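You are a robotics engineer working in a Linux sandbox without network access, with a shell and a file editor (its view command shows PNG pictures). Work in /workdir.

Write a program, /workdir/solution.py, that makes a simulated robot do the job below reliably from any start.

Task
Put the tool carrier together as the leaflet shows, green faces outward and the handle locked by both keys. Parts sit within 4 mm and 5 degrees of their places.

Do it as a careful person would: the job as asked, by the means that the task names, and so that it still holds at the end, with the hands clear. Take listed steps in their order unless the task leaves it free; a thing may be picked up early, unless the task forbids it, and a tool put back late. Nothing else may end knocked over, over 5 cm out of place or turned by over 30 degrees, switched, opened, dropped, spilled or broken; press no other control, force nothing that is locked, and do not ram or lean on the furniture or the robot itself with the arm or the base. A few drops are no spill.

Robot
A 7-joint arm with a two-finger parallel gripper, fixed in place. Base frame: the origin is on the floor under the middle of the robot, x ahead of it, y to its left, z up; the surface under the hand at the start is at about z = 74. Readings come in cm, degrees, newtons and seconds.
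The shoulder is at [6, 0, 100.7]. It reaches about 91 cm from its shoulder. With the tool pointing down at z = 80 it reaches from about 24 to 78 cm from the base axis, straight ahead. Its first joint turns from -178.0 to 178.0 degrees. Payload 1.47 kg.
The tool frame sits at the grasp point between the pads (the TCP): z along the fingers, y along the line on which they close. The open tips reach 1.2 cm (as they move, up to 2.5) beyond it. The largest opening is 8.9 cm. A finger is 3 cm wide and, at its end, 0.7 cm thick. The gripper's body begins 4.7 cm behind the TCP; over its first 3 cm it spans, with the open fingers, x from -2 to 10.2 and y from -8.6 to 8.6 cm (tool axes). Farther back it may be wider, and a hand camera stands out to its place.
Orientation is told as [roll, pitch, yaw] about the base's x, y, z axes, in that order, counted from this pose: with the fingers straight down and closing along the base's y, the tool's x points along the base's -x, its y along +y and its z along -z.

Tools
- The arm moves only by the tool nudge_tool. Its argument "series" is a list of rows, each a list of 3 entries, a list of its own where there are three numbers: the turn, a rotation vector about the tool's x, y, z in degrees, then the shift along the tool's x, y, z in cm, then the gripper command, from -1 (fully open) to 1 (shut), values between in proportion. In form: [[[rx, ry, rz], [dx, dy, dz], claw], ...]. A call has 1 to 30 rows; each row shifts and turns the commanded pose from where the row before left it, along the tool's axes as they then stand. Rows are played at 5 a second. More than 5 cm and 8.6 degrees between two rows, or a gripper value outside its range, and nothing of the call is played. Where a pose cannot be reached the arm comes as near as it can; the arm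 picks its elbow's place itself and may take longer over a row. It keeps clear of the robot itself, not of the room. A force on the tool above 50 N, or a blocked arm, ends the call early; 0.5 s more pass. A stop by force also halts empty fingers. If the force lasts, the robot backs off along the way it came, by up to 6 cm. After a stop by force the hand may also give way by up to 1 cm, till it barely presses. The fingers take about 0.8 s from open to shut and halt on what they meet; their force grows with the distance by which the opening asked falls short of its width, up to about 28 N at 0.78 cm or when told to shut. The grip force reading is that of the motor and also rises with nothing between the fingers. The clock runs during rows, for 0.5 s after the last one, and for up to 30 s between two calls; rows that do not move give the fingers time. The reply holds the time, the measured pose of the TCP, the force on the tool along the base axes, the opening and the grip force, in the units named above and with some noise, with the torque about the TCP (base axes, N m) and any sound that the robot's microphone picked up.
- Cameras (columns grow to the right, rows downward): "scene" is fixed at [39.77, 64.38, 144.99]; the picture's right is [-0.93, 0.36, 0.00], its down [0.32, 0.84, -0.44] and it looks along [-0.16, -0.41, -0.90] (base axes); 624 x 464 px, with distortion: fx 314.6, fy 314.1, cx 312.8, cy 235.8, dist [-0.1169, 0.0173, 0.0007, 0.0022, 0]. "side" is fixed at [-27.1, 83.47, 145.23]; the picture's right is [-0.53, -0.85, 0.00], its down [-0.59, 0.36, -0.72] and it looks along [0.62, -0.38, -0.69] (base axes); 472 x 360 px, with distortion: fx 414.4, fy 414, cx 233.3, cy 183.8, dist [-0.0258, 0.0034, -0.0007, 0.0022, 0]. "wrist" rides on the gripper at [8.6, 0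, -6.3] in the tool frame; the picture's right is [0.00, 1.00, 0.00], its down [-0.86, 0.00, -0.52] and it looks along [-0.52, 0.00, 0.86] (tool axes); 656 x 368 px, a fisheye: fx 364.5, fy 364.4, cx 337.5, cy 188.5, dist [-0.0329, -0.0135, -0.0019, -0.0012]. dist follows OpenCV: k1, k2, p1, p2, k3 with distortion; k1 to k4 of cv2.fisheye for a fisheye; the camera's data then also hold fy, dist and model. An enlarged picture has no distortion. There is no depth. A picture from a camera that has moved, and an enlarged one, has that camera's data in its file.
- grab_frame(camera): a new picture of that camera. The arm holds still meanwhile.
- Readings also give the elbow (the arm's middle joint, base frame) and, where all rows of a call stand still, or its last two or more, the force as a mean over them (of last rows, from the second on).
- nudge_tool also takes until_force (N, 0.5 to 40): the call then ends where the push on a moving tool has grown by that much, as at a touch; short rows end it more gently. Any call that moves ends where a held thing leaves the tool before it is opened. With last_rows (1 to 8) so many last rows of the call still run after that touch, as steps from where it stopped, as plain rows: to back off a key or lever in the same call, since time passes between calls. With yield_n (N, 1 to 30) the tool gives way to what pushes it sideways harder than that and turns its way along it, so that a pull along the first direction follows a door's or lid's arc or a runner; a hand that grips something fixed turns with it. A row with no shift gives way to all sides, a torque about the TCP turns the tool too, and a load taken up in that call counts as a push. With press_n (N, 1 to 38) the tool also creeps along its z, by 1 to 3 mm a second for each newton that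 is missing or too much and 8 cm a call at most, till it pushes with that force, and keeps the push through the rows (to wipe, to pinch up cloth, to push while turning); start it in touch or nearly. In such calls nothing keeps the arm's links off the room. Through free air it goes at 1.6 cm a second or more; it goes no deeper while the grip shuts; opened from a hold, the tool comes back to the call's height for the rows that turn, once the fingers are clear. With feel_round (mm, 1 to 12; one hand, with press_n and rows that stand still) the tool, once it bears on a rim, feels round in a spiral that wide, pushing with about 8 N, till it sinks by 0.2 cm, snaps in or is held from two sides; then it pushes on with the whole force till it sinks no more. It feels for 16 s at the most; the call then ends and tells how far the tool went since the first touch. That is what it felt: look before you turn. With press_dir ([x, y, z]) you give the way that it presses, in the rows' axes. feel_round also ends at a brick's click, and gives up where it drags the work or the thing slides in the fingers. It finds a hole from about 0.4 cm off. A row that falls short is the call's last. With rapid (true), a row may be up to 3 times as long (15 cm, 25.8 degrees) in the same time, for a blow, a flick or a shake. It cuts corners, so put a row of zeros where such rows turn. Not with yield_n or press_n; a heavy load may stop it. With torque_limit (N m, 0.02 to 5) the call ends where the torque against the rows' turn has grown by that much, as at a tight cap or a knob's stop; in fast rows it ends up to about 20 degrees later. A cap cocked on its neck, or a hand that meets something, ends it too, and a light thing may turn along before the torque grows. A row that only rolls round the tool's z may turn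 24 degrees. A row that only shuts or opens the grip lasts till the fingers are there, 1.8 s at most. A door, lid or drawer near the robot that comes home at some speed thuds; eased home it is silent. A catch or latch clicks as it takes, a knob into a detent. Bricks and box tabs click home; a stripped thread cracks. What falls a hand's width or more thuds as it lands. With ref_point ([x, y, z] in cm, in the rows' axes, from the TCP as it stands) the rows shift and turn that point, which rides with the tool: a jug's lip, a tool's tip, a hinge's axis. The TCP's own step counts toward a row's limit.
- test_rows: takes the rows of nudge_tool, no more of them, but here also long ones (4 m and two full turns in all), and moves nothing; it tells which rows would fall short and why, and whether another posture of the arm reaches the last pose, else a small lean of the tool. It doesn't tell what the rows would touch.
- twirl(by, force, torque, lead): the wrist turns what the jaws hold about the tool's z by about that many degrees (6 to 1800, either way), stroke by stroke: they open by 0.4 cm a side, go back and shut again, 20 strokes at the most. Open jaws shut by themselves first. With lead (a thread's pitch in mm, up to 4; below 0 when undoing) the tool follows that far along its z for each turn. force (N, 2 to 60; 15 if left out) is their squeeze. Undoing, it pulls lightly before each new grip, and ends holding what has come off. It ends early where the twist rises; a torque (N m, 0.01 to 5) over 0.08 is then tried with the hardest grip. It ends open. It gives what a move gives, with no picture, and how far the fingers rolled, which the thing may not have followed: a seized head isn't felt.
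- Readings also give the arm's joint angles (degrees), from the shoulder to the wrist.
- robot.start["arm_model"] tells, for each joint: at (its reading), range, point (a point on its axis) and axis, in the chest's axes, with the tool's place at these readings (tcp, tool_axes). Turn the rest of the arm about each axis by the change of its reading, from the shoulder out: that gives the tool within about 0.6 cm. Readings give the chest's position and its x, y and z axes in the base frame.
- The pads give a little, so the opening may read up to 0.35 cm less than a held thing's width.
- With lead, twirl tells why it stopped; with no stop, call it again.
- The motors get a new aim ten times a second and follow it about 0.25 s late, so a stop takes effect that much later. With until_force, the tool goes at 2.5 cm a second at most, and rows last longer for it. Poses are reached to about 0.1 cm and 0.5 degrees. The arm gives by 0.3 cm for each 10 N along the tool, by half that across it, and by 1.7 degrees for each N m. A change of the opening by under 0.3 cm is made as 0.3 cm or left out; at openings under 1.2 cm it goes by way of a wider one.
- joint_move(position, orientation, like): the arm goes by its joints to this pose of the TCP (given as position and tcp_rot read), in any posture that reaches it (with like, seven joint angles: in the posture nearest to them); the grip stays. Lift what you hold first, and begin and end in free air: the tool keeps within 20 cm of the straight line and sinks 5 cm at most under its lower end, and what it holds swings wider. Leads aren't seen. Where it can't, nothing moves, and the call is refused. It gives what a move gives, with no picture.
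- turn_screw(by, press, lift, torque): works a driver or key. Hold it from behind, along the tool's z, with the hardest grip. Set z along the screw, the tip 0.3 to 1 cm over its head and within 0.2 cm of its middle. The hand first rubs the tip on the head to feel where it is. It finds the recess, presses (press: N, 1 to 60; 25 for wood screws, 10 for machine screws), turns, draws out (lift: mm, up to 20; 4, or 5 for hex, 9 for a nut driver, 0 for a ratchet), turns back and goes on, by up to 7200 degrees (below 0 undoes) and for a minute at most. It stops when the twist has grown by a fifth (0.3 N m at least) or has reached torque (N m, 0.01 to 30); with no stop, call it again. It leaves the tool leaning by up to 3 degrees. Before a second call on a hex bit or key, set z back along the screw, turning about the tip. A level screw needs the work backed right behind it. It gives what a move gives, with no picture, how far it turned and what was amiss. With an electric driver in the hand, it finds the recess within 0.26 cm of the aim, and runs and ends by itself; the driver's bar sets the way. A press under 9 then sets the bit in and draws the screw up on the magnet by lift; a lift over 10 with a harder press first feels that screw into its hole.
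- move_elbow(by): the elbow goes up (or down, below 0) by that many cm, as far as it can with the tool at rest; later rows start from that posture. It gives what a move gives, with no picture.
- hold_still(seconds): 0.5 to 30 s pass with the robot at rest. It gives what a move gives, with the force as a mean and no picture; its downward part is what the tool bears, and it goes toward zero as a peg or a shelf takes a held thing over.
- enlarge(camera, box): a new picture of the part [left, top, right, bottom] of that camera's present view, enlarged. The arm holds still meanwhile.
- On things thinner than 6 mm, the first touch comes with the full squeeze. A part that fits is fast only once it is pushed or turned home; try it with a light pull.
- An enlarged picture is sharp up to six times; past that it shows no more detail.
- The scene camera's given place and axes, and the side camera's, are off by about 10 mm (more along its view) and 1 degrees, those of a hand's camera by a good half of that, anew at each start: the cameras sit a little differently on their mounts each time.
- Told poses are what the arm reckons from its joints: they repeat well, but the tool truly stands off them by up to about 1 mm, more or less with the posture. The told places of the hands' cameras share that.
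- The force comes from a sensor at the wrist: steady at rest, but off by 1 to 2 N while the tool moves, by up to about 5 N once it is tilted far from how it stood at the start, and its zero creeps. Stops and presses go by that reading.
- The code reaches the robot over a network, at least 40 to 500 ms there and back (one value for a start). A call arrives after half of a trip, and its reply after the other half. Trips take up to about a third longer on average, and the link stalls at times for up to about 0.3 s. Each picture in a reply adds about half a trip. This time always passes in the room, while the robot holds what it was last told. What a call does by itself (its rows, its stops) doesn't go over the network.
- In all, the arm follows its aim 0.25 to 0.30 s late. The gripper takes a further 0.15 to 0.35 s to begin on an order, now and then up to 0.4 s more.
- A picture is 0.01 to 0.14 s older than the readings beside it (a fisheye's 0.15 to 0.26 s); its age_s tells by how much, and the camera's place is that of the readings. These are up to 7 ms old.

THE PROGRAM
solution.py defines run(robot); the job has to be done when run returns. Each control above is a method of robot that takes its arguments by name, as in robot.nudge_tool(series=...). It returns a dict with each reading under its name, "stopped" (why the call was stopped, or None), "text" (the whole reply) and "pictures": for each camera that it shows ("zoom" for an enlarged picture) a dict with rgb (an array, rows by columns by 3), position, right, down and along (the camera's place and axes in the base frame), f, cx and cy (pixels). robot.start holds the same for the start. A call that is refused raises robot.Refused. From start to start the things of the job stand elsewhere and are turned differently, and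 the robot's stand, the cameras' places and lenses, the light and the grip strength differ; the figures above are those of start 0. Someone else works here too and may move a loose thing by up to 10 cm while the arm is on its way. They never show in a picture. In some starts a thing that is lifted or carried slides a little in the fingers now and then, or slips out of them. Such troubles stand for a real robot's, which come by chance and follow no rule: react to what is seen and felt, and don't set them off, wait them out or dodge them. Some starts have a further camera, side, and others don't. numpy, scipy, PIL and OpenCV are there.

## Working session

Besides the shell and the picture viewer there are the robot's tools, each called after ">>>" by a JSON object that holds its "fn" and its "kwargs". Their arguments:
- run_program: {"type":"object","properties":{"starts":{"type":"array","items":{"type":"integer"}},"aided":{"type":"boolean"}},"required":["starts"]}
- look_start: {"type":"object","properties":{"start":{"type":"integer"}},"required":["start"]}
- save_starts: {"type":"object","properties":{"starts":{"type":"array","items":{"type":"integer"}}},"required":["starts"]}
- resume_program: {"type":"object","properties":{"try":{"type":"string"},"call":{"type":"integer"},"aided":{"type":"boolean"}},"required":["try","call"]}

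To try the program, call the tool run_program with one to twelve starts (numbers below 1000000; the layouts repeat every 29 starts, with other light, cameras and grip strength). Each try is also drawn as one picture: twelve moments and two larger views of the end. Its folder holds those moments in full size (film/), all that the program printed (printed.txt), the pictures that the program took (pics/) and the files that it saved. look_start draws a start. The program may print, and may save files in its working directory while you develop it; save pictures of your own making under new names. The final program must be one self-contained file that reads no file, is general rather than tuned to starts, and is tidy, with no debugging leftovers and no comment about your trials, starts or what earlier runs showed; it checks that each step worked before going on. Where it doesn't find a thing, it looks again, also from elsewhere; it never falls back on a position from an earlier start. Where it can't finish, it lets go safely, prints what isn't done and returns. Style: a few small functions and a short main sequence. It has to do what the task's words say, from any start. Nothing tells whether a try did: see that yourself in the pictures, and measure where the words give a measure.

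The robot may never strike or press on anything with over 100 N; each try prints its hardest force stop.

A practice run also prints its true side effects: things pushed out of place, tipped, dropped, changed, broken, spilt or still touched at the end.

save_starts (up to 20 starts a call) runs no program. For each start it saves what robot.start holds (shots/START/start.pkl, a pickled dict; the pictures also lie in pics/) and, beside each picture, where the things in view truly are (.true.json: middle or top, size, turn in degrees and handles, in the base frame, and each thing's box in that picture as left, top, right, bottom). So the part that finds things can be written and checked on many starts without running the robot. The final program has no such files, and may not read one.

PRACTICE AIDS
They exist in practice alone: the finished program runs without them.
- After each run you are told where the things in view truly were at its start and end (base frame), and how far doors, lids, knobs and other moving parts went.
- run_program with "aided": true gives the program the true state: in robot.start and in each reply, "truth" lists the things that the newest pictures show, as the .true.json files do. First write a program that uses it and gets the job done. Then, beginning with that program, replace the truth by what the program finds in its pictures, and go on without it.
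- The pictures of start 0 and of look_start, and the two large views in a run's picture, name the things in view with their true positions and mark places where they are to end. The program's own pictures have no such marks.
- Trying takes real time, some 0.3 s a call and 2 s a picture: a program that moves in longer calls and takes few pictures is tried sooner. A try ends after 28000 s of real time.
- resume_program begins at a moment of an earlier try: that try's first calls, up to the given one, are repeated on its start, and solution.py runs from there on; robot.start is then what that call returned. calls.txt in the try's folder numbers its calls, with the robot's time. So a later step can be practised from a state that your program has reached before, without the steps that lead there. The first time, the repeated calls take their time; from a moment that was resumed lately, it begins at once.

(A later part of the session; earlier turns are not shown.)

```bash
cd /workdir; cat src/40_see.py
```

```text
# ---------------------------------------------------------------- seeing

ON_TABLE = np.array([1, 1, 0.02, 0.05, 0.05, 5.0])
HALF_VIEW = 29.0
CELL = 0.4
GRID = np.stack(np.meshgrid(np.arange(288) * CELL - 20, np.arange(400) * CELL - 60, indexing="ij"), -1)
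LEVELS = np.arange(0, 11, CELL)
ORIGIN = np.r_[GRID[0, 0], TABLE]

# What is not of the kit: the first views, with the parts left out, and the cells that have been seen bare.
Backdrop = namedtuple("Backdrop", "views bare")


def ramp(x, low, high):
    return np.clip((x - low) / (high - low), 0, 1)


def sample(image, pixels):
    """The image's values at the pixels; 0 outside of it."""
    flat = pixels.reshape(-1, 2).astype(np.float32)
    grid = np.resize(flat, (len(flat) // 1024 + 1, 1024, 2))
    values = cv2.remap(image, grid, None, cv2.INTER_LINEAR).reshape(-1, *image.shape[2:])
    return values[:len(flat)].reshape(*pixels.shape[:-1], *image.shape[2:])


class View:
    """A wrist picture with the camera's pose."""

    def __init__(self, picture, opening, mount):
        self.rgb, self.focus = picture["rgb"], picture["f"]
        self.centre = np.array([picture["cx"], picture["cy"]])
        axes = Rotation.from_matrix(np.stack([picture[k] for k in ("right", "down", "along")], 1))
        self.told = shift(*picture["position"]) @ turn(*axes.as_rotvec(degrees=True))
        self.tool = self.told @ inv(CAMERA)
        self.opening = opening
        rays = (np.indices(self.rgb.shape[:2])[::-1].transpose(1, 2, 0) - self.centre) / self.focus
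        self.framed = abs(unit(rays)[..., 1] * np.arctan(norm(rays, axis=2))) < np.radians(HALF_VIEW)
        self.smooth = cv2.GaussianBlur(np.sqrt(self.rgb.astype(np.float32)), (0, 0), 0.7)
        self.set_mount(mount)
        self.colours = (255 * self.colour_maps()).astype(np.uint8)

    def set_mount(self, mount):
        self.pose = self.told @ mount
        self.clear = self.framed.astype(np.float32)
        self.blank(gripper(round(self.opening, 1)).pieces[:8], self.tool, 0.1)

    def blank(self, pieces, pose, margin):
        """Leaves out what these convex pieces cover."""
        for piece in pieces:
            grown = piece + margin * np.sign(piece - piece.mean(0))
            outline = np.clip(self.pixels(apply(pose, grown)), -5000, 5000).astype(np.int32)
            cv2.fillConvexPoly(self.clear, cv2.convexHull(outline), 0)

    def colours_at(self, pixels):
        return sample(self.colours, pixels) / np.float32(255)

    def pixels(self, points):
        seen = apply(inv(self.pose), points)
        return seen[..., :2] / np.maximum(seen[..., 2:], 0.1) * self.focus + self.centre

    def colour_maps(self):
        """How much each pixel looks like wood, green paint, red wood, or any colour but grey."""
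        r, g, b = np.log(self.smooth.transpose(2, 0, 1) ** 2 + 4)
        red, yellow = r - g, g - b
        grey = (np.hypot(red, yellow) < 0.25) & (self.clear > 0)
        if grey.mean() > 0.05:
            red, yellow = red - np.median(red[grey]), yellow - np.median(yellow[grey])
        tint = ramp(np.hypot(red, yellow), 0.15, 0.33)
        hue = np.degrees(np.arctan2(yellow, red))
        wood = ramp(hue, 42, 52) * ramp(hue, 115, 100)
        green = ramp(hue % 360, 100, 115) * ramp(hue % 360, 230, 200)
        return np.dstack([wood, green, ramp(hue, 58, 48) * ramp(hue, 10, 25), np.ones_like(hue)]) * tint[..., None]

    def unhidden(self, points, parts):
        """Which points lie in the picture, behind neither a finger nor a part."""
        pixels = self.pixels(points)
        shown = (sample(self.clear, pixels) > 0.99) & (abs(pixels - 327.5).max(1) < 322)
        for part in parts:
            outline = self.pixels(apply(part.pose, part.shape.corners))
            near = shown & (pixels > outline.min(0)).all(1) & (pixels < outline.max(0)).all(1)
            if near.any():
                back = inv(part.pose)
                shown[near] = ~part.shape.hides(apply(back, points[near]), apply(back, self.pose[:3, 3]))
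        return shown


class Trace:
    """The edges that a part should show in a view, and the contrast found across them."""

    def __init__(self, part, view, others, reach):
        index = np.arange(0, len(part.shape.edges), int(np.clip(norm(part.middle() - view.pose[:3, 3]) / 9, 1, 4)))
        rows = part.shape.edges[index]
        sight = unit(apply(inv(part.pose), view.pose[:3, 3]) - rows[:, 0])
        facing = np.einsum("nkj,nj->nk", rows[:, 2:], sight)
        rim = facing.prod(1) < 0
        flatness = abs((rows[:, 2] * rows[:, 3]).sum(1))
        keep = (facing.max(1) > 0) & (rim | (flatness < 0.75)) & (norm(np.cross(rows[:, 1], sight), axis=1) > 0.25)
        keep[keep] = view.unhidden(apply(part.pose, rows[keep, 0]), [part] + [p for p in others if p is not part])
        rows, sight, self.rim, sharp = rows[keep], sight[keep], rim[keep], flatness[keep] < 0.5
        self.index, self.count = index[keep], len(rows)
        if not self.count:
            return
        out = unit(np.cross(rows[:, 1], sight))
        out *= np.sign((out * (rows[:, 2] + rows[:, 3])).sum(1, keepdims=True) + 1e-9)
        cut = abs(np.einsum("nkj,nj->nk", rows[:, 2:], out)).min(1) * part.shape.bevel * self.rim * sharp
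        points = rows[:, 0] - cut[:, None] * out
        self.pixels = view.pixels(apply(part.pose, points))
        way = unit(view.pixels(apply(part.pose, points + 0.01 * rows[:, 1])) - self.pixels)
        self.across = across = way[:, ::-1] * [1, -1]
        self.part, self.view, self.points = part, view, apply(part.pose, points)
        seen = apply(inv(view.pose), self.points)
        self.scale = view.focus / seen[:, 2]
        pull = np.c_[across, -(across * seen[:, :2]).sum(1) / seen[:, 2]] * self.scale[:, None]
        self.pull = pull @ view.pose[:3, :3].T
        self.reach = np.maximum(reach * self.scale, 2.5)
        self.offsets = np.arange(-np.ceil(self.reach.max()) - 2, np.ceil(self.reach.max()) + 2.1)
        strip = self.pixels[:, None] + across[:, None] * self.offsets[:, None]
        slope = np.gradient(sum(sample(view.smooth, strip + k * way[:, None]) for k in (-2, 0, 2)) / 3, axis=1)
        self.contrast = norm(slope - 0.55 * slope.mean(2, keepdims=True), axis=2)
        self.contrast *= abs(strip - 327.5).max(2) < 324

    def slopes(self, frame):
        """How many pixels each edge point moves as the part shifts and turns in this frame."""
        pull = self.pull @ frame[:3, :3]
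        return np.c_[pull, np.radians(np.cross(apply(inv(frame), self.points), pull))]

    def support(self, frame, moves):
        """For each small move of the part, how much contrast its edges would lie on."""
        wide = ndimage.maximum_filter1d(self.contrast, 1 + 2 * int(np.median(self.reach) / 12 + 0.5), axis=1)
        index = np.clip(np.rint(self.slopes(frame) @ moves.T - self.offsets[0]), 0, len(self.offsets) - 1).astype(int)
        return (0.5 + 0.5 * self.rim) @ np.take_along_axis(ramp(wide, 0.05, 0.4), index, 1)

    def nearest(self):
        """Distance in pixels to the likeliest edge in the picture, and its weight."""
        before, here, after = self.contrast[:, :-2], self.contrast[:, 1:-1], self.contrast[:, 2:]
        far = abs(self.offsets[1:-1]) / self.reach[:, None]
        score = np.minimum(here, 0.8) * np.exp(-1.4 * far ** 2) * ((here >= before) & (here > after) & (far <= 1))
        best = np.arange(self.count), score.argmax(1)
        bend = np.minimum(before[best] - 2 * here[best] + after[best], -1e-6)
        offset = self.offsets[1:-1][best[1]] + np.clip(0.5 * (before[best] - after[best]) / bend, -0.5, 0.5)
        return offset, ramp(here[best], 0.06, 0.3) * (score[best] > 0) * (0.4 + 0.6 * self.rim)

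    def hits(self):
        """How well each point lies on an edge in the picture."""
        offset, weight = self.nearest()
        return weight * (abs(offset) < 0.8 + 0.05 * self.scale)


def traces(part, views, others, reach):
    return [t for t in (Trace(part, view, others, reach) for view in views) if t.count > 5]


def displace(parts, frame, move):
    for part in parts:
        part.pose = frame @ twist(move) @ inv(frame) @ part.pose


def snap(parts, frame, spans, views, others):
    """Moves parts together to the best of a grid of poses; spans gives the range of each freedom of the frame."""
    moves = np.array(list(product(*[np.linspace(-s, s, 17) if s else [0] for s in spans])))
    reach = max(spans[:3]) + np.radians(max(spans[3:])) * parts[0].shape.size.max() / 2
    support = sum(t.support(frame, moves) for part in parts for t in traces(part, views, others, reach))
    displace(parts, frame, moves[np.argmax(support - 1e-6 * norm(moves, axis=1))])


def weights(trace, offset, weight):
    noise = 0.4 + 0.025 * trace.scale
    return weight / (1 + (offset / np.maximum(trace.reach / 4, noise)) ** 2) / noise ** 2 / 10


def settle(groups, views, others, reaches=(0.3, 0.18, 0.12)):
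    """Fits poses to the edges nearby. A group holds parts that move as one, a frame, and the slack in that frame."""
    slack = np.concatenate([group[2] for group in groups])
    moved = np.zeros(len(slack))
    for reach in reaches:
        found = [(np.hstack([t.slopes(frame) * (part in parts) for parts, frame, _ in groups]), t, *t.nearest())
                 for part in {p for group in groups for p in group[0]} for t in traces(part, views, others, reach)]
        move = np.zeros(len(slack))
        for _ in range(4):
            stiffness, force = np.diag(slack ** -2.0), -moved / slack ** 2
            for slopes, trace, offset, weight in found:
                weighted = slopes.T * weights(trace, offset - slopes @ move, weight)
                stiffness, force = stiffness + weighted @ slopes, force + weighted @ offset
            move = np.linalg.solve(stiffness, force)
        moved += move
        for (parts, frame, _), v in zip(groups, move.reshape(-1, 6)):
            displace(parts, frame, v)


def evidence(parts, views, others):
    """For each edge point in view: where it lies across its edge, how well it is borne out, and how much it counts."""
    return {(k, t.view, i): row for k, part in enumerate(parts) for t in traces(part, views, others, 0.2)
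            for i, *row in zip(t.index, t.pixels, t.across, t.hits(), 0.4 + 0.6 * t.rim)}


def refit(parts, frame, slack, spans, views, others, drift=0.0, margin=15):
    """Fits parts that move as one. A farther pose, sought about the drift, must beat the near one by so many edge points."""
    moved = [part.at(shift(z=drift) @ part.pose) for part in parts]
    scene = [part for part in others if part not in parts] + moved
    for share in (1, 0.3):
        snap(moved, frame, np.multiply(spans, share), views, scene)
    settle([(moved, frame, np.maximum(slack, np.divide(spans, 3)))], views, scene, (0.18, 0.12, 0.12))
    settle([(parts, frame, slack)], views, others)
    here, there = evidence(parts, views, others), evidence(moved, views, scene)
    alike = {p for p in here.keys() & there.keys() if abs((here[p][0] - there[p][0]) @ here[p][1]) < 2}
    (near, a), (far, b) = (np.sum([rows[p][2:] for p in rows.keys() - alike] + [[4, 8]], 0) for rows in (here, there))
    note("   refit", parts[0].name, near, a, far, b, untwist(inv(frame) @ moved[0].pose @ inv(parts[0].pose) @ frame), "TAKEN" * int((far / b - near / a) * min(a, b) > margin))
    if (far / b - near / a) * min(a, b) > margin:
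        for part, copy in zip(parts, moved):
            part.pose = copy.pose


def edge_share(part, views, others):
    """From 0 to 1: how well the pictures show the part's edges."""
    edges = traces(part, views, others, 0.2)
    return sum(t.hits().sum() for t in edges) / (30 + sum((0.4 + 0.6 * t.rim).sum() for t in edges))


def likeness(part, views, others):
    """The same for its edges and, where there is no glare, its colours."""
    points, normals = apply(part.pose, part.shape.skin[:, 0]), part.shape.skin[:, 1] @ part.pose[:3, :3].T
    right, total = 0, 0.5
    for view in views:
        shown = view.unhidden(points, [part] + [p for p in others if p is not part])
        pixels = view.pixels(points[shown])
        colours = view.colours_at(pixels)[np.arange(shown.sum()), part.shape.skin_colours[shown]]
        squarely = (normals[shown] * unit(view.pose[:3, 3] - points[shown])).sum(1) ** 2
        right += squarely @ np.maximum(colours, 0.7 * (sample(view.smooth, pixels).max(1) > 14.5))
        total += squarely.sum()
    return edge_share(part, views, others) * min(1.0, 1.8 * right / total)


@lru_cache(24)
def top_map(views, height):
    """Seen from above at this height: where all views show which colour, their lines, and how many see it."""
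    points = np.dstack([GRID, np.full(GRID.shape[:2], TABLE + height)]).astype(np.float32)
    colours, lines, count = np.zeros((*GRID.shape[:2], 4), np.float32), 0, 0
    least = np.full((2, *GRID.shape[:2]), 2, np.float32)
    for view in views:
        pixels = view.pixels(points)
        shown = sample(view.clear, pixels) > 0.99
        here = view.colours_at(pixels) * shown[..., None]
        along_x, along_y = np.gradient(sample(view.smooth, pixels), axis=(0, 1))
        doubled = -((along_x + 1j * along_y) ** 2).sum(2)
        lines = lines + shown * doubled / (abs(doubled) + 0.5)
        colours, count = colours + here, count + shown
        tint = np.where(shown, here[..., ANY], 2)
        least = np.minimum(least, [tint, np.maximum(least[0], tint)])
    filled = np.where(count > 2, 0.6 * least[0] + 0.4 * least[1], np.where(count > 0, least[0], 0.5))
    colours *= filled[..., None] / np.maximum(colours[..., ANY:], 0.5)
    return colours, (lines / np.maximum(count, 2)).astype(np.complex64), count


def stencils(shape, views):
    """Pairs of a map from above and of weighted points that should lie on it where the shape is."""
    steps = np.arange(-36, 37) * CELL
    for height in (0.7, 5.5, 10.5):
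        points = np.stack(np.meshgrid(steps, steps, [height], indexing="ij"), -1).reshape(-1, 3)
        cut = np.any([shape.distances(points + [0, 0, z]).min(1) < 0 for z in (0, 1)], 0)
        if cut.sum() > 20:
            ring = abs(ndimage.distance_transform_edt(~cut.reshape(len(steps), -1)).ravel() * CELL - 1.1) < 0.5
            colours = top_map(views, height)[0]
            tinted = np.minimum(colours[..., sorted(set(shape.colours))].sum(2), colours[..., ANY])
            yield tinted, points, 0.2 * (cut / cut.sum() - ring / ring.sum())
    points, ways = shape.edges[::4, 0], shape.edges[::4, 1]
    heights = np.round(points[:, 2] / 0.35) * 0.35
    weights = (abs(ways[:, 2]) < 0.15) * np.where(heights > 0.1, 1, 0.5)
    for height in sorted(set(heights), key=lambda h: -weights[heights == h].sum())[:4]:
        yield (top_map(views, height)[1], points,
               weights * (heights == height) / weights.sum() * (ways[:, 0] - 1j * ways[:, 1]) ** 2)


def likely_poses(shape, views, allowed):
    """The poses on the table at which the shape matches the maps from above, the best first."""
< truncated lines 275-333 >
....shape, len(LEVELS)), np.complex64)
    for k, height in enumerate(LEVELS):
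        here = top_map.__wrapped__(views, height)
        colours[:, :, k], lines[:, :, k] = here[0] * odds[..., None], here[1] * odds
    for view in views:
        view.set_mount(inv(view.told) @ view.pose)
    for part in known:
        corners = voxels(apply(part.pose, part.shape.corners))
        box = np.array(list(product(*[range(min(index), max(index) + 1) for index in corners])))
        inside = tuple(box[part.shape.distances(apply(inv(part.pose), box * CELL + ORIGIN)).min(1) < -0.1].T)
        colours[inside], lines[inside] = -3, 0
    return colours, lines


def fitness(shape, poses, colours, lines):
    """For many poses at once: how well the edges lie on the lines and the skin on its colour, above the table."""
    turns, places = poses[:, :3, :3].astype(np.float32), poses[:, None, :3, 3]
    edges, few = shape.edges[::len(shape.edges) // 90], slice(None, None, len(shape.skin) // 30 + 1)
    points, ways, skin = (v @ turns.transpose(0, 2, 1) for v in (edges[:, 0], edges[:, 1], shape.skin[few, 0]))
    in_view = np.clip(0.5 + np.maximum(turns[:, 2] @ edges[:, 2].T, turns[:, 2] @ edges[:, 3].T), 0, 1)
    doubled = (ways[..., 0] - 1j * ways[..., 1]) ** 2 * in_view
    on_lines = (lines[voxels(points + places)] * doubled).real.sum(1) / (abs(doubled).sum(1) + 10)
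    in_colour = colours[(*voxels(skin + places), shape.skin_colours[few])].mean(1)
    return on_lines + 0.2 * in_colour - 0.3 * np.maximum(TABLE - 0.2 - (points + places)[..., 2].min(1), 0)


def stacked(turns, places):
    poses = np.tile(np.eye(4), (len(turns), 1, 1))
    poses[:, :3, :3], poses[:, :3, 3] = turns, places
    return poses


def best_few(shape, poses, scores, count, each):
    """The numbers of the best poses, but only so many from each patch of the table."""
    order = np.argsort(-scores)
    patches = np.floor((poses[order, :2] @ np.r_[shape.middle, 1]) / 3) @ [1, 1000]
    by_patch = np.argsort(patches, kind="stable")
    ranks = np.arange(len(order)) - np.searchsorted(patches[by_patch], patches[by_patch])
    return order[np.sort(by_patch[ranks < each])[:count]]


def tumbled_poses(shape, colours, lines, rng, count=150000):
    """Likely poses at any tilt: an edge is laid on a line at random, and the better poses are varied step by step."""
    near_colour = ndimage.maximum_filter(colours[..., sorted(set(shape.colours))].sum(3), 3).clip(0)
    odds = (abs(lines) ** 3 * near_colour).ravel().astype(float) + 1e-12
    seeds, edges = rng.choice(len(odds), count, p=odds / odds.sum()), rng.choice(shape.edges, count)
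    yaws = np.angle(lines.ravel()[seeds], True) / 2 + 180 * rng.integers(2, size=count)
    turns = Rotation.from_euler("xyz", np.c_[rng.uniform(0, 360, count), rng.normal(0, 18, count), yaws], True).as_matrix()
    turns = turns @ np.stack([edges[:, 1], edges[:, 2], np.cross(edges[:, 1], edges[:, 2])], 1)
    places = np.transpose(np.unravel_index(seeds, lines.shape)) * CELL + ORIGIN - np.einsum("nij,nj->ni", turns, edges[:, 0])
    poses = stacked(turns, places)
    scores = np.concatenate([fitness(shape, batch, colours, lines) for batch in np.array_split(poses, 30)])
    steps = np.r_[0.3 + shape.size / 15, 70 / (shape.size.sum() - shape.size)]
    for keep, size in zip(np.geomspace(3000, 500, 14).astype(int), np.geomspace(1, 0.2, 14)):
        best = best_few(shape, poses, scores, keep, keep // 25)
        poses, scores = poses[best], scores[best]
        for moves in rng.normal(0, size, (12, len(best), 6)) * rng.integers(2, size=(12, len(best), 6)) * steps:
            moved = stacked(Rotation.from_rotvec(moves[:, 3:], True).as_matrix(), moves[:, :3] + shape.middle)
            varied = poses @ moved @ shift(*-shape.middle)
            rated = fitness(shape, varied, colours, lines)
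            poses[rated > scores], scores = varied[rated > scores], np.maximum(rated, scores)
    return poses[best_few(shape, poses, scores, 70, 5)]


def laid_level(part):
    """The part in the nearest of the ways in which it can lie on the table or stand in the stand."""
    rests = [resting(part.shape, T) for T in LYING + [turn(x=-95.8)] * (part.shape is END)] + [shift(z=0.5)]
    options = [part.at(shift(z=TABLE) @ turn(z=heading(part.pose[:, 0])) @ rest) for rest in rests]
    for level in options:
        level.pose[:2, 3] += (part.middle() - level.middle())[:2]
    return min(options, key=lambda level: norm(level.cloud() - part.cloud(), axis=1).max())


def in_backdrop(part, views, backdrop):
    """Whether the edges taken for a part were there already while the kit stood complete elsewhere."""
    return edge_share(part, facing_views(part, backdrop.views), []) > 0.7 * edge_share(part, facing_views(part, views), [])


def polished(part, views, known, backdrop):
    """A row of likeness and part, after fitting its pose with all freedom; if it then lies about level, it is laid level."""
    near = facing_views(part, views)
    settle([([part], shift(*part.middle()), np.array([1, 1, 1, 8, 8, 8.0]))], near, known, (0.5, 0.3, 0.18, 0.12))
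    if part.shape in (SLAT, BAR) and part.pose[2, 2] < 0:
        part.pose = part.pose @ shift(z=part.shape.size[2]) @ turn(x=180)
    level = laid_level(part)
    if norm(level.cloud() - part.cloud(), axis=1).max() < 0.4:
        settle([([level], shift(*level.middle()), ON_TABLE)], near, known)
        part = level
    possible = part.cloud()[:, 2].min() > TABLE - 0.3 and not any(overlap(part, other) for other in known)
    score = likeness(part, near, known) * possible * (0.7 + 0.3 * backdrop.bare[voxels(part.cloud())[:2]].mean())
    return 0 if score > 0.45 and in_backdrop(part, views, backdrop) else score, part


def hunt(shape, guesses, views, known, backdrop):
    """The row of likeness and part that comes of the best guess, or of turning it round in its place."""
    rated = sorted((polished(Part(NAMES[shape], shape, pose), views, known, backdrop) for pose in guesses), key=lambda row: -row[0])
    turns = np.r_[180 * np.eye(3), 12 * np.eye(3), -12 * np.eye(3), [[90, 0, 0], [-90, 0, 0]]]
    turns = [shift(*shape.middle) @ turn(*v) @ shift(*-shape.middle) for v in turns]
    rated += [polished(part.at(part.pose @ T), views, known, backdrop) for _, part in rated[:3] for T in turns]
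    return max(rated, key=lambda row: row[0])


def overlap(a, b, share=0.03):
    inside = b.shape.distances(apply(inv(b.pose), a.cloud())).min(1) < -0.12
    return inside.mean() > share or norm(a.middle() - b.middle()) < 1.5


def matched_rays(views):
    """Pairs of views, and of directions in their cameras, that show the same spot."""
    sift, spots, pairs = cv2.SIFT_create(1500, contrastThreshold=0.02), [], []
    for view in views:
        mask = cv2.erode(view.clear.astype(np.uint8), np.ones((41, 41), np.uint8))
        points, marks = sift.detectAndCompute(cv2.cvtColor(view.rgb, cv2.COLOR_RGB2GRAY), mask)
        pixels = np.reshape([p.pt for p in points], (-1, 2)) - 0.25
        spots.append((unit(np.c_[(pixels - view.centre) / view.focus, np.ones(len(pixels))]), marks))
    for (i, (a, marks_a)), (j, (b, marks_b)) in combinations(enumerate(spots), 2):
        if len(a) > 2 and len(b) > 2 and 5 < norm(views[i].pose[:3, 3] - views[j].pose[:3, 3]) < 55:
            pairs += [(i, j, a[m.queryIdx], b[m.trainIdx]) for m, second in cv2.BFMatcher().knnMatch(marks_a, marks_b, 2)
                      if m.distance < 0.7 * second.distance]
    return [np.array(column) for column in zip(*pairs)]


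def triangulate(views, mount, i, j, a, b):
    """The spots where matched rays meet, and by what angle they miss each other."""
    poses = np.array([view.told @ mount for view in views])
    a, b = np.einsum("nij,nj->ni", poses[i, :3, :3], a), np.einsum("nij,nj->ni", poses[j, :3, :3], b)
    base, normal = poses[j, :3, 3] - poses[i, :3, 3], np.cross(a, b)
    depth = (np.cross(base, b) * normal).sum(1) / (normal ** 2).sum(1)
    miss = (base * normal).sum(1) / np.hypot(norm(np.cross(base, a), axis=1), norm(np.cross(base, b), axis=1))
    return poses[i, :3, 3] + depth[:, None] * a, np.degrees(miss)


def mount_from_spots(views):
    """How the camera sits on the hand, from spots seen twice; also those spots."""
    rays, mount = matched_rays(views), np.zeros(6)
    for scale in (1.0, 0.3, 0.08):
        def misses(v):
            return np.r_[triangulate(views, twist(v), *rays)[1], 0.05 * v]
        mount = least_squares(misses, mount, loss="cauchy", f_scale=scale).x
    spots, miss = triangulate(views, twist(mount), *rays)
    return twist(mount), spots[abs(miss) < 0.12]


def mount_from_edges(views, parts, mount):
    """Refines the camera's seat together with the poses of the parts on the table."""
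    for reach in (0.3, 0.2, 0.15, 0.12):
        size = 6 + 6 * len(parts)
        stiffness, force = np.diag(np.r_[[4.0] * 6, np.tile(ON_TABLE ** -2.0 * [1, 1, 100, 100, 100, 1], len(parts))]), np.zeros(size)
        for k, part in enumerate(parts):
            index = np.r_[:6, 6 + 6 * k:12 + 6 * k]
            for trace in traces(part, views, parts, reach):
                offset, weight = trace.nearest()
                slopes = np.c_[-trace.slopes(trace.view.pose), trace.slopes(shift(*part.middle()))]
                weighted = slopes.T * weights(trace, offset, weight)
                stiffness[np.ix_(index, index)] += weighted @ slopes
                force[index] += weighted @ offset
        moves = np.linalg.solve(stiffness, force).reshape(-1, 6)
        mount = mount @ twist(moves[0])
        for view in views:
            view.set_mount(mount)
        for part, move in zip(parts, moves[1:]):
            displace([part], shift(*part.middle()), move)
    return mount


def surroundings(views, parts, spots):
    """Points on the things that are not of the kit, and how far each cell lies inside the bare table."""
    seen, tinted = 0, 0
    for view in views:
        for part in parts:
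            view.blank(part.shape.pieces, part.pose, 0.4)
        pixels = view.pixels(np.dstack([GRID, np.full(GRID.shape[:2], TABLE)]))
        shown = sample(view.clear, pixels) > 0.99
        seen, tinted = seen + shown, tinted + shown * view.colours_at(pixels)[..., ANY]
    top_map.cache_clear()
    colours, _, count = top_map.__wrapped__(views, 1.4)
    low = ndimage.binary_opening((colours[..., ANY] > 0.6) & (count > 1), np.ones((2, 2)))
    low = GRID[low & ~ndimage.binary_erosion(low, iterations=2) & (norm(GRID - SHOULDER[:2], axis=2) < 85)]
    low = thinned(np.c_[low, np.full(len(low), TABLE + 2.0)], 0.8)
    for side in parts:
        # Light from the sides tints the table next to them.
        low = low[(SIDE.distances(apply(inv(side.pose), low)).min(1) > 4.5) | (side.shape is not SIDE)]
    spots = thinned(spots[(spots[:, 2] > TABLE + 3) & (spots[:, 2] < TABLE + 32)], 0.7)
    spots = spots[cKDTree(clouds(parts)).query(spots)[0] > 2]
    spots = spots[cKDTree(spots).query(spots, 3)[0][:, 2] < 6]
    spread = np.array([(x, y, z) for x, y in ((2, 0), (-2, 0), (0, 2), (0, -2)) for z in range(2, -30, -2)])
    tall = (spots[:, None] + spread).reshape(-1, 3)
    tall = thinned(tall[tall[:, 2] > TABLE], 2.0)
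    apart = distance_map(clouds(parts))
    bare = (tinted < 0.4 * seen) & (distance_map(tall) > 4) | (apart < 1.5)
    bare = ndimage.binary_closing(bare, np.ones((3, 3)))
    clutter = np.vstack([low[apart[voxels(low)[:2]] > 2.4], tall[apart[voxels(tall)[:2]] > 3.2], spots])
    return clutter, ndimage.distance_transform_edt(bare & (norm(GRID - SHOULDER[:2], axis=2) > 24)) * CELL


def thinned(points, spacing):
    return points[np.unique(np.floor(points / spacing), axis=0, return_index=True)[1]]


def confirmed(part, views, others, least=0.6):
    """Fits a part's pose on its level, and tells whether the views show it there."""
    near = facing_views(part, views)
    settle([([part], shift(*part.middle()), ON_TABLE)], near, others)
    note("  confirm", part.name, likeness(part, near, others))
    return likeness(part, near, others) > least


def stand_contents(parts):
    return [Part(NAMES[shape], shape, stand.pose @ seat) for stand in parts if stand.shape is STAND for shape, seat in IN_STAND]


def missing(parts):
    return [shape for shape, count in KIT.items() for _ in range(count - sum(part.shape is shape for part in parts))]


def find_standing(views, parts):
    """Adds to the known parts those of the kit that stand on the table or in the stand."""
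    least = 0.6 if parts else 0.35
    radius = norm(GRID - SHOULDER[:2], axis=2)
    allowed = (top_map(views, 0.7)[2] > 1) & (radius > 24) & (radius < 88)
    for shape in dict.fromkeys(missing(parts)):
        if shape is STAND:
            for model in (FULL_STAND, STAND):
                parts += [Part("stand", STAND, p.pose) for p in detect(model, missing(parts).count(STAND), views, parts, allowed)]
            seats = stand_contents(parts)
            parts += [p for p in seats if p.shape in missing(parts) and confirmed(p, views, parts + seats, least)]
        elif shape is not KEY:
            parts += detect(shape, missing(parts).count(shape), views, parts, allowed)


def askew_in_stand(parts):
    """Ways in which dividers and keys may have fallen back into the stand."""
    ways = {KEY: [shift(z=1.2) @ turn(x, y) @ shift(z=-1.2) for x, y in product((-12, 0, 12), repeat=2)],
            DIVIDER: [SAME] + [shift(x * side, 0, 0.75) @ turn(y=-9 * side) for side in (-1, 1) for x in (0.6, 1.3, 2)]}
    return [part.at(part.pose @ way) for part in stand_contents(parts) for way in ways[part.shape]]


def find_fallen(views, parts, lost, backdrop):
    """Adds the parts that are still missing, however they lie, the plainest first; most likely they are near the lost ones."""
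    rng = np.random.default_rng(int(views[0].rgb.sum()))
    odds = np.where(backdrop.bare, 1, 0.4) * (0.5 + 0.5 * ramp(distance_map(clouds(lost, SHOULDER[None])), 35, 12))
    while shapes := [shape for shape in dict.fromkeys(missing(parts)) if shape is not STAND]:
        maps, guesses = unexplained(views, parts, odds), lost + askew_in_stand(parts)
        rated = [hunt(shape, [*tumbled_poses(shape, *maps, rng), *(p.pose for p in guesses if p.shape is shape)], views, parts, backdrop)
                 for shape in shapes]
        note("hunt", [(part.name, round(score, 2)) for score, part in rated])
        top, count = max(score for score, _ in rated), len(parts)
        for score, part in sorted(rated, key=lambda row: -row[0]):
            if score >= max(0.55, min(top, 0.72)) and not any(overlap(part, other) for other in parts[count:]):
                parts.append(part)
        if len(parts) == count:
            return


def turned_right(part, views, others, backdrop):
    """A part that seems to stand may be upside down, or on its side."""
    return hunt(part.shape, [part.pose], views, others, backdrop)[1] if part.shape in (SIDE, DIVIDER, HOLDER, BAR) else part
```

```bash
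cd /workdir; python3 dev/calls.py 054_start43 355 364; cat dev/calls.py; ls runs/054_start43 | head -50; cat src/hooks_dev.py
```

```text
from common import *
log=pickle.load(open('../runs/%s/calls.pkl'%sys.argv[1],'rb')); a0,a1=map(int,sys.argv[2:4])
for i,(k,a,r) in enumerate(log):
    if a0<=i+1<=a1 and k!='enlarge': print(i+1,k[:5],len(a.get('series',[])),r['position'],np.round(r['tcp_rot']).astype(int),r['opening'],r['ft_force'],np.round(r['joint angles']).astype(int),(r['stopped'] or '')[:40])
calls.pkl
calls.txt
close10.pkl
close11.pkl
close12.pkl
close2.pkl
close3.pkl
close4.pkl
close5.pkl
close6.pkl
close7.pkl
close8.pkl
close9.pkl
film
film.png
log.txt
pics
printed.txt
snap001.pkl
snap002.pkl
snap003.pkl
snap004.pkl
snap005.pkl
snap006.pkl
snap007.pkl
snap008.pkl
snap009.pkl
snap010.pkl
snap011.pkl
snap012.pkl
snap013.pkl
snap014.pkl
snap015.pkl
snap016.pkl
snap017.pkl
snap018.pkl
snap019.pkl
snap020.pkl
snap021.pkl
snap022.pkl
snap023.pkl
snap024.pkl
snap025.pkl
snap026.pkl
snap027.pkl
snap028.pkl
snap029.pkl
snap030.pkl
snap031.pkl
snap032.pkl
import pickle, time, traceback, os
SHAPES = dict(END=END, SLAT=SLAT, SIDE=SIDE, DIVIDER=DIVIDER, HOLDER=HOLDER, BAR=BAR, KEY=KEY, STAND=STAND)
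class Enough(Exception): pass
class Counted:
    def __init__(s, robot): s.r, s.calls, s.pics, s.start, s.log, s.Refused, s.truth = robot, 0, 0, robot.start, [], robot.Refused, []
    def __getattr__(s, k):
        def f(**a):
            rep = getattr(s.r, k)(**a); s.calls += 1
            s.log.append((k, a, {x: y for x, y in rep.items() if x != 'pictures'}))
            if rep.get('truth'): s.truth = rep['truth']
            if rep.get('stopped'): note('   STOP', s.calls, rep['stopped'][:90])
            if 'sound' in rep['text'] or 'hear' in rep['text']: note('   SOUND', s.calls, rep['text'][-200:])
            return rep
        return f
def dump(bench):
    ix = lambda p: None if p is None else bench.parts.index(p)
    return dict(mount=bench.mount, parts=[(p.name, [k for k, v in SHAPES.items() if v is p.shape][0], p.pose) for p in bench.parts],
                built=[ix(p) for p in bench.built], site=bench.site, held=ix(bench.held), in_hand=bench.in_hand, grip=bench.grip and tuple(bench.grip),
                lost=[(p.name, [k for k, v in SHAPES.items() if v is p.shape][0], p.pose) for p in bench.lost], taken_from=bench.taken_from, as_taken=bench.as_taken, width=bench.arm.width, calls=bench.arm.robot.calls, tool=bench.arm.pose)
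def load(bench, d):
    bench.parts = [Part(n, SHAPES[k], T) for n, k, T in d['parts']]
    bench.built = [bench.parts[k] for k in d['built']]
    bench.held = None if d['held'] is None else bench.parts[d['held']]
    for k in ('mount', 'site', 'in_hand', 'clutter', 'bare', 'grip', 'taken_from', 'as_taken'): setattr(bench, k, d.get(k))
    bench.grip = Grip(*bench.grip) if isinstance(bench.grip, tuple) else None
    bench.lost = [Part(n, SHAPES[k], T) for n, k, T in d.get('lost', [])]; bench.backdrop = Backdrop((), d.get('ever_bare', d.get('bare', np.zeros(1)) > 0))
    bench.arm.width = d['width']; bench.arm.robot.calls = d['calls'] - 1
N, LAST = [0, 0, 0, 0], []
def pack(v): return dict(jpg=cv2.imencode('.jpg', v.rgb, [1, 97, cv2.IMWRITE_JPEG_SAMPLING_FACTOR, 0x111111])[1], f=v.focus, c=v.centre, told=v.told, opening=v.opening)
def keep_view(bench, v): LAST[:] = LAST[-1:] + [(v, dump(bench))]
def keep_tour(bench, views):
    N[1] += 1; note('tour', N[1], 'call', bench.arm.robot.calls)
    pickle.dump(dict(dump(bench), views=[pack(v) for v in views]), open('tour%d.pkl' % N[1], 'wb'))
def keep_close(bench, views):
    pickle.dump(dict(views=[pack(v) for v in views], lost=[(p.name, p.pose) for p in bench.lost], ever_bare=bench.backdrop.bare), open('close%d.pkl' % N[1], 'wb'))
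def note_stock(bench):
    tr = bench.arm.robot.truth; pickle.dump(tr, open('truth%d.pkl' % N[1], 'wb'))
    note('mount', untwist(bench.mount), len(bench.parts), 'missing', [NAMES[s] for s in missing(bench.parts)])
    for p in bench.loose():
        ts = [t for t in tr if p.name.split()[-1] in t['name'].split()[-1]]
        tilt = np.degrees(np.arccos(np.clip(p.pose[2, 2], -1, 1)))
        t = min(ts, key=lambda t: norm(p.middle() - t['centre'])) if ts else dict(centre=p.middle(), tilt=tilt)
        e = norm(p.middle() - t['centre'])
        if p.shape is not STAND and (e > 0.3 or tilt > 2 or t['tilt'] > 2): note('  STOCK', p.name, p.middle(), p.pose[2, :3], 'err', e, 'tilt', tilt, t['tilt'])
    flush()
def flush(): open('log.txt', 'w').write('\n'.join(LOG) + '\n')
def snapshot(bench, what):
    v, pre = LAST[-1]; N[0] += 1
    LOG[-1] += ' #%d' % N[0]
    truth = bench.arm.robot.truth
    if what == 'measure' and truth:
        h = bench.held; t = min(truth, key=lambda t: norm(h.middle() - t['centre']))
        c = h.cloud(); R = turn(z=heading(bench.arm.pose[:, 1]) - 90)[:3, :3]
        note('   truth', t['name'], (t['centre'] - h.middle()) @ R, 'tilt', t['tilt'], 'z', np.array(t['foot_top_z']) - [c[:, 2].min(), c[:, 2].max()])
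    flush()
    pickle.dump(dict(dump(bench), what=what, pre=pre, truth=truth, other=pack(LAST[0][0]) if what == 'inspect' else None, **pack(v)), open('snap%03d.pkl' % N[0], 'wb'))
def note_inspect(bench, views, before):
    for k, (p, b) in enumerate(zip(bench.built, before)):
        place = carrier_frame(bench) @ STEPS[k][1]
        off = min((untwist(inv(place) @ p.pose @ f) for f in (SAME, REVERSED)), key=lambda v: abs(v[5]))
        note('  inspect' if k == len(before) - 1 else '   also', p.name, likeness(p, views, bench.parts), 'moved', untwist(inv(b) @ p.pose), 'off', off)
def save(bench, tag=None):
    tag = tag or len(bench.built)
    if not os.path.exists('state%s.pkl' % tag): pickle.dump(dict(dump(bench), clutter=bench.clutter, bare=bench.bare, ever_bare=bench.backdrop.bare), open('state%s.pkl' % tag, 'wb'))
    note('== state', tag, 'call', bench.arm.robot.calls, 'time', bench.arm.reply['time'], 'cpu', round(time.process_time()))
    if tag == UNTIL: raise Enough()
def troubled(bench, trouble):
    N[2] += 1; note('TROUBLE', len(bench.built), str(trouble)[:80]); save(bench, 'T%d' % N[2]); flush()
    if N[2] >= MAX_TROUBLES: raise Enough()
real_travel, DROPPED = Bench.travel, []
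def dropping_travel(bench, goal, width=None):
    part, arm = bench.held, bench.arm
    if part and part.name in DROPS and part.name not in DROPPED and upright(bench.taken_from):
        DROPPED.append(part.name)
        poses = [p for leg in route(arm.pose, goal, arm.opening, bench.points(), part) for p in leg + [leg[-1]] * 2]
        k = np.random.default_rng().integers(0, max(1, min(14, int(DROP_SHARE * len(poses)) - 3)))
        poses = [arm.aim] + poses[:k + 4]
        steps = [untwist(inv(a) @ b) for a, b in zip(poses, poses[1:])]
        claw = 1 - 2 * (bench.grip.thickness + 0.4) / FULL_OPEN
        arm.read(arm.robot.nudge_tool(series=[[v[3:].tolist(), v[:3].tolist(), 1.0 if i < k else float(claw)] for i, v in enumerate(steps)]))
        arm.aim = arm.pose; arm.jaws(bench.grip.thickness + 1); arm.go(shift(z=3) @ arm.pose); arm.jaws(0)
        note('DEVDROP', part.name, k, arm.pose[:3, 3]); bench.moved()
    real_travel(bench, goal, width)
Bench.travel = dropping_travel
def unpack(p, mount):
    T = p['told']
    return View(dict(rgb=cv2.imdecode(p['jpg'], 1), f=p['f'], cx=p['c'][0], cy=p['c'][1], position=T[:3, 3], right=T[:3, 0], down=T[:3, 1], along=T[:3, 2]), p['opening'], mount)
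def first_views(f):
    import glob
    start = os.path.dirname(f).split('_')[-1]
    for g in sorted(glob.glob('/workdir/runs/*_%s/state0.pkl' % start), reverse=True):
        if 'resume' not in open(g.replace('state0.pkl', 'log.txt')).read()[:3000]: break
    d, s = pickle.load(open(g.replace('state0', 'tour1'), 'rb')), pickle.load(open(g, 'rb'))
    views = tuple(unpack(v, s['mount']) for v in d['views'])
    for v in views:
        for n, k, T in s['parts']: v.blank(SHAPES[k].pieces, T, 0.4)
    return views
real_stock, real_run = take_stock, run
def take_stock(bench, stagger):
    global RESUME
    stagger += bool(RESUME) or N[3] > 0; N[3] += bool(RESUME)
    if RESUME:
        import glob
        f = min(glob.glob('/workdir/runs/%s/state%s.pkl' % RESUME), key=lambda f: sum(gap(pickle.load(open(f, 'rb'))['tool'], bench.arm.pose)))
        note('resume', f); load(bench, pickle.load(open(f, 'rb'))); RESUME = None
        bench.backdrop = bench.backdrop._replace(views=first_views(f))
        if 'stateT' not in f: return
        free_hand(bench)
    real_stock(bench, stagger)
def run(robot):
    robot = Counted(robot)
    try: real_run(robot)
    except Enough: pass
    except Exception:
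        note(traceback.format_exc()[-900:]); print(LOG[-1][-150:])
    flush(); pickle.dump(robot.log, open('calls.pkl', 'wb'))Traceback (most recent call last):
  File "/workdir/dev/calls.py", line 2, in <module>
    log=pickle.load(open('../runs/%s/calls.pkl'%sys.argv[1],'rb')); a0,a1=map(int,sys.argv[2:4])
                    ~~~~^^^^^^^^^^^^^^^^^^^^^^^^^^^^^^^^^^^^^^^^^
FileNotFoundError: [Errno 2] No such file or directory: '../runs/054_start43/calls.pkl'
```

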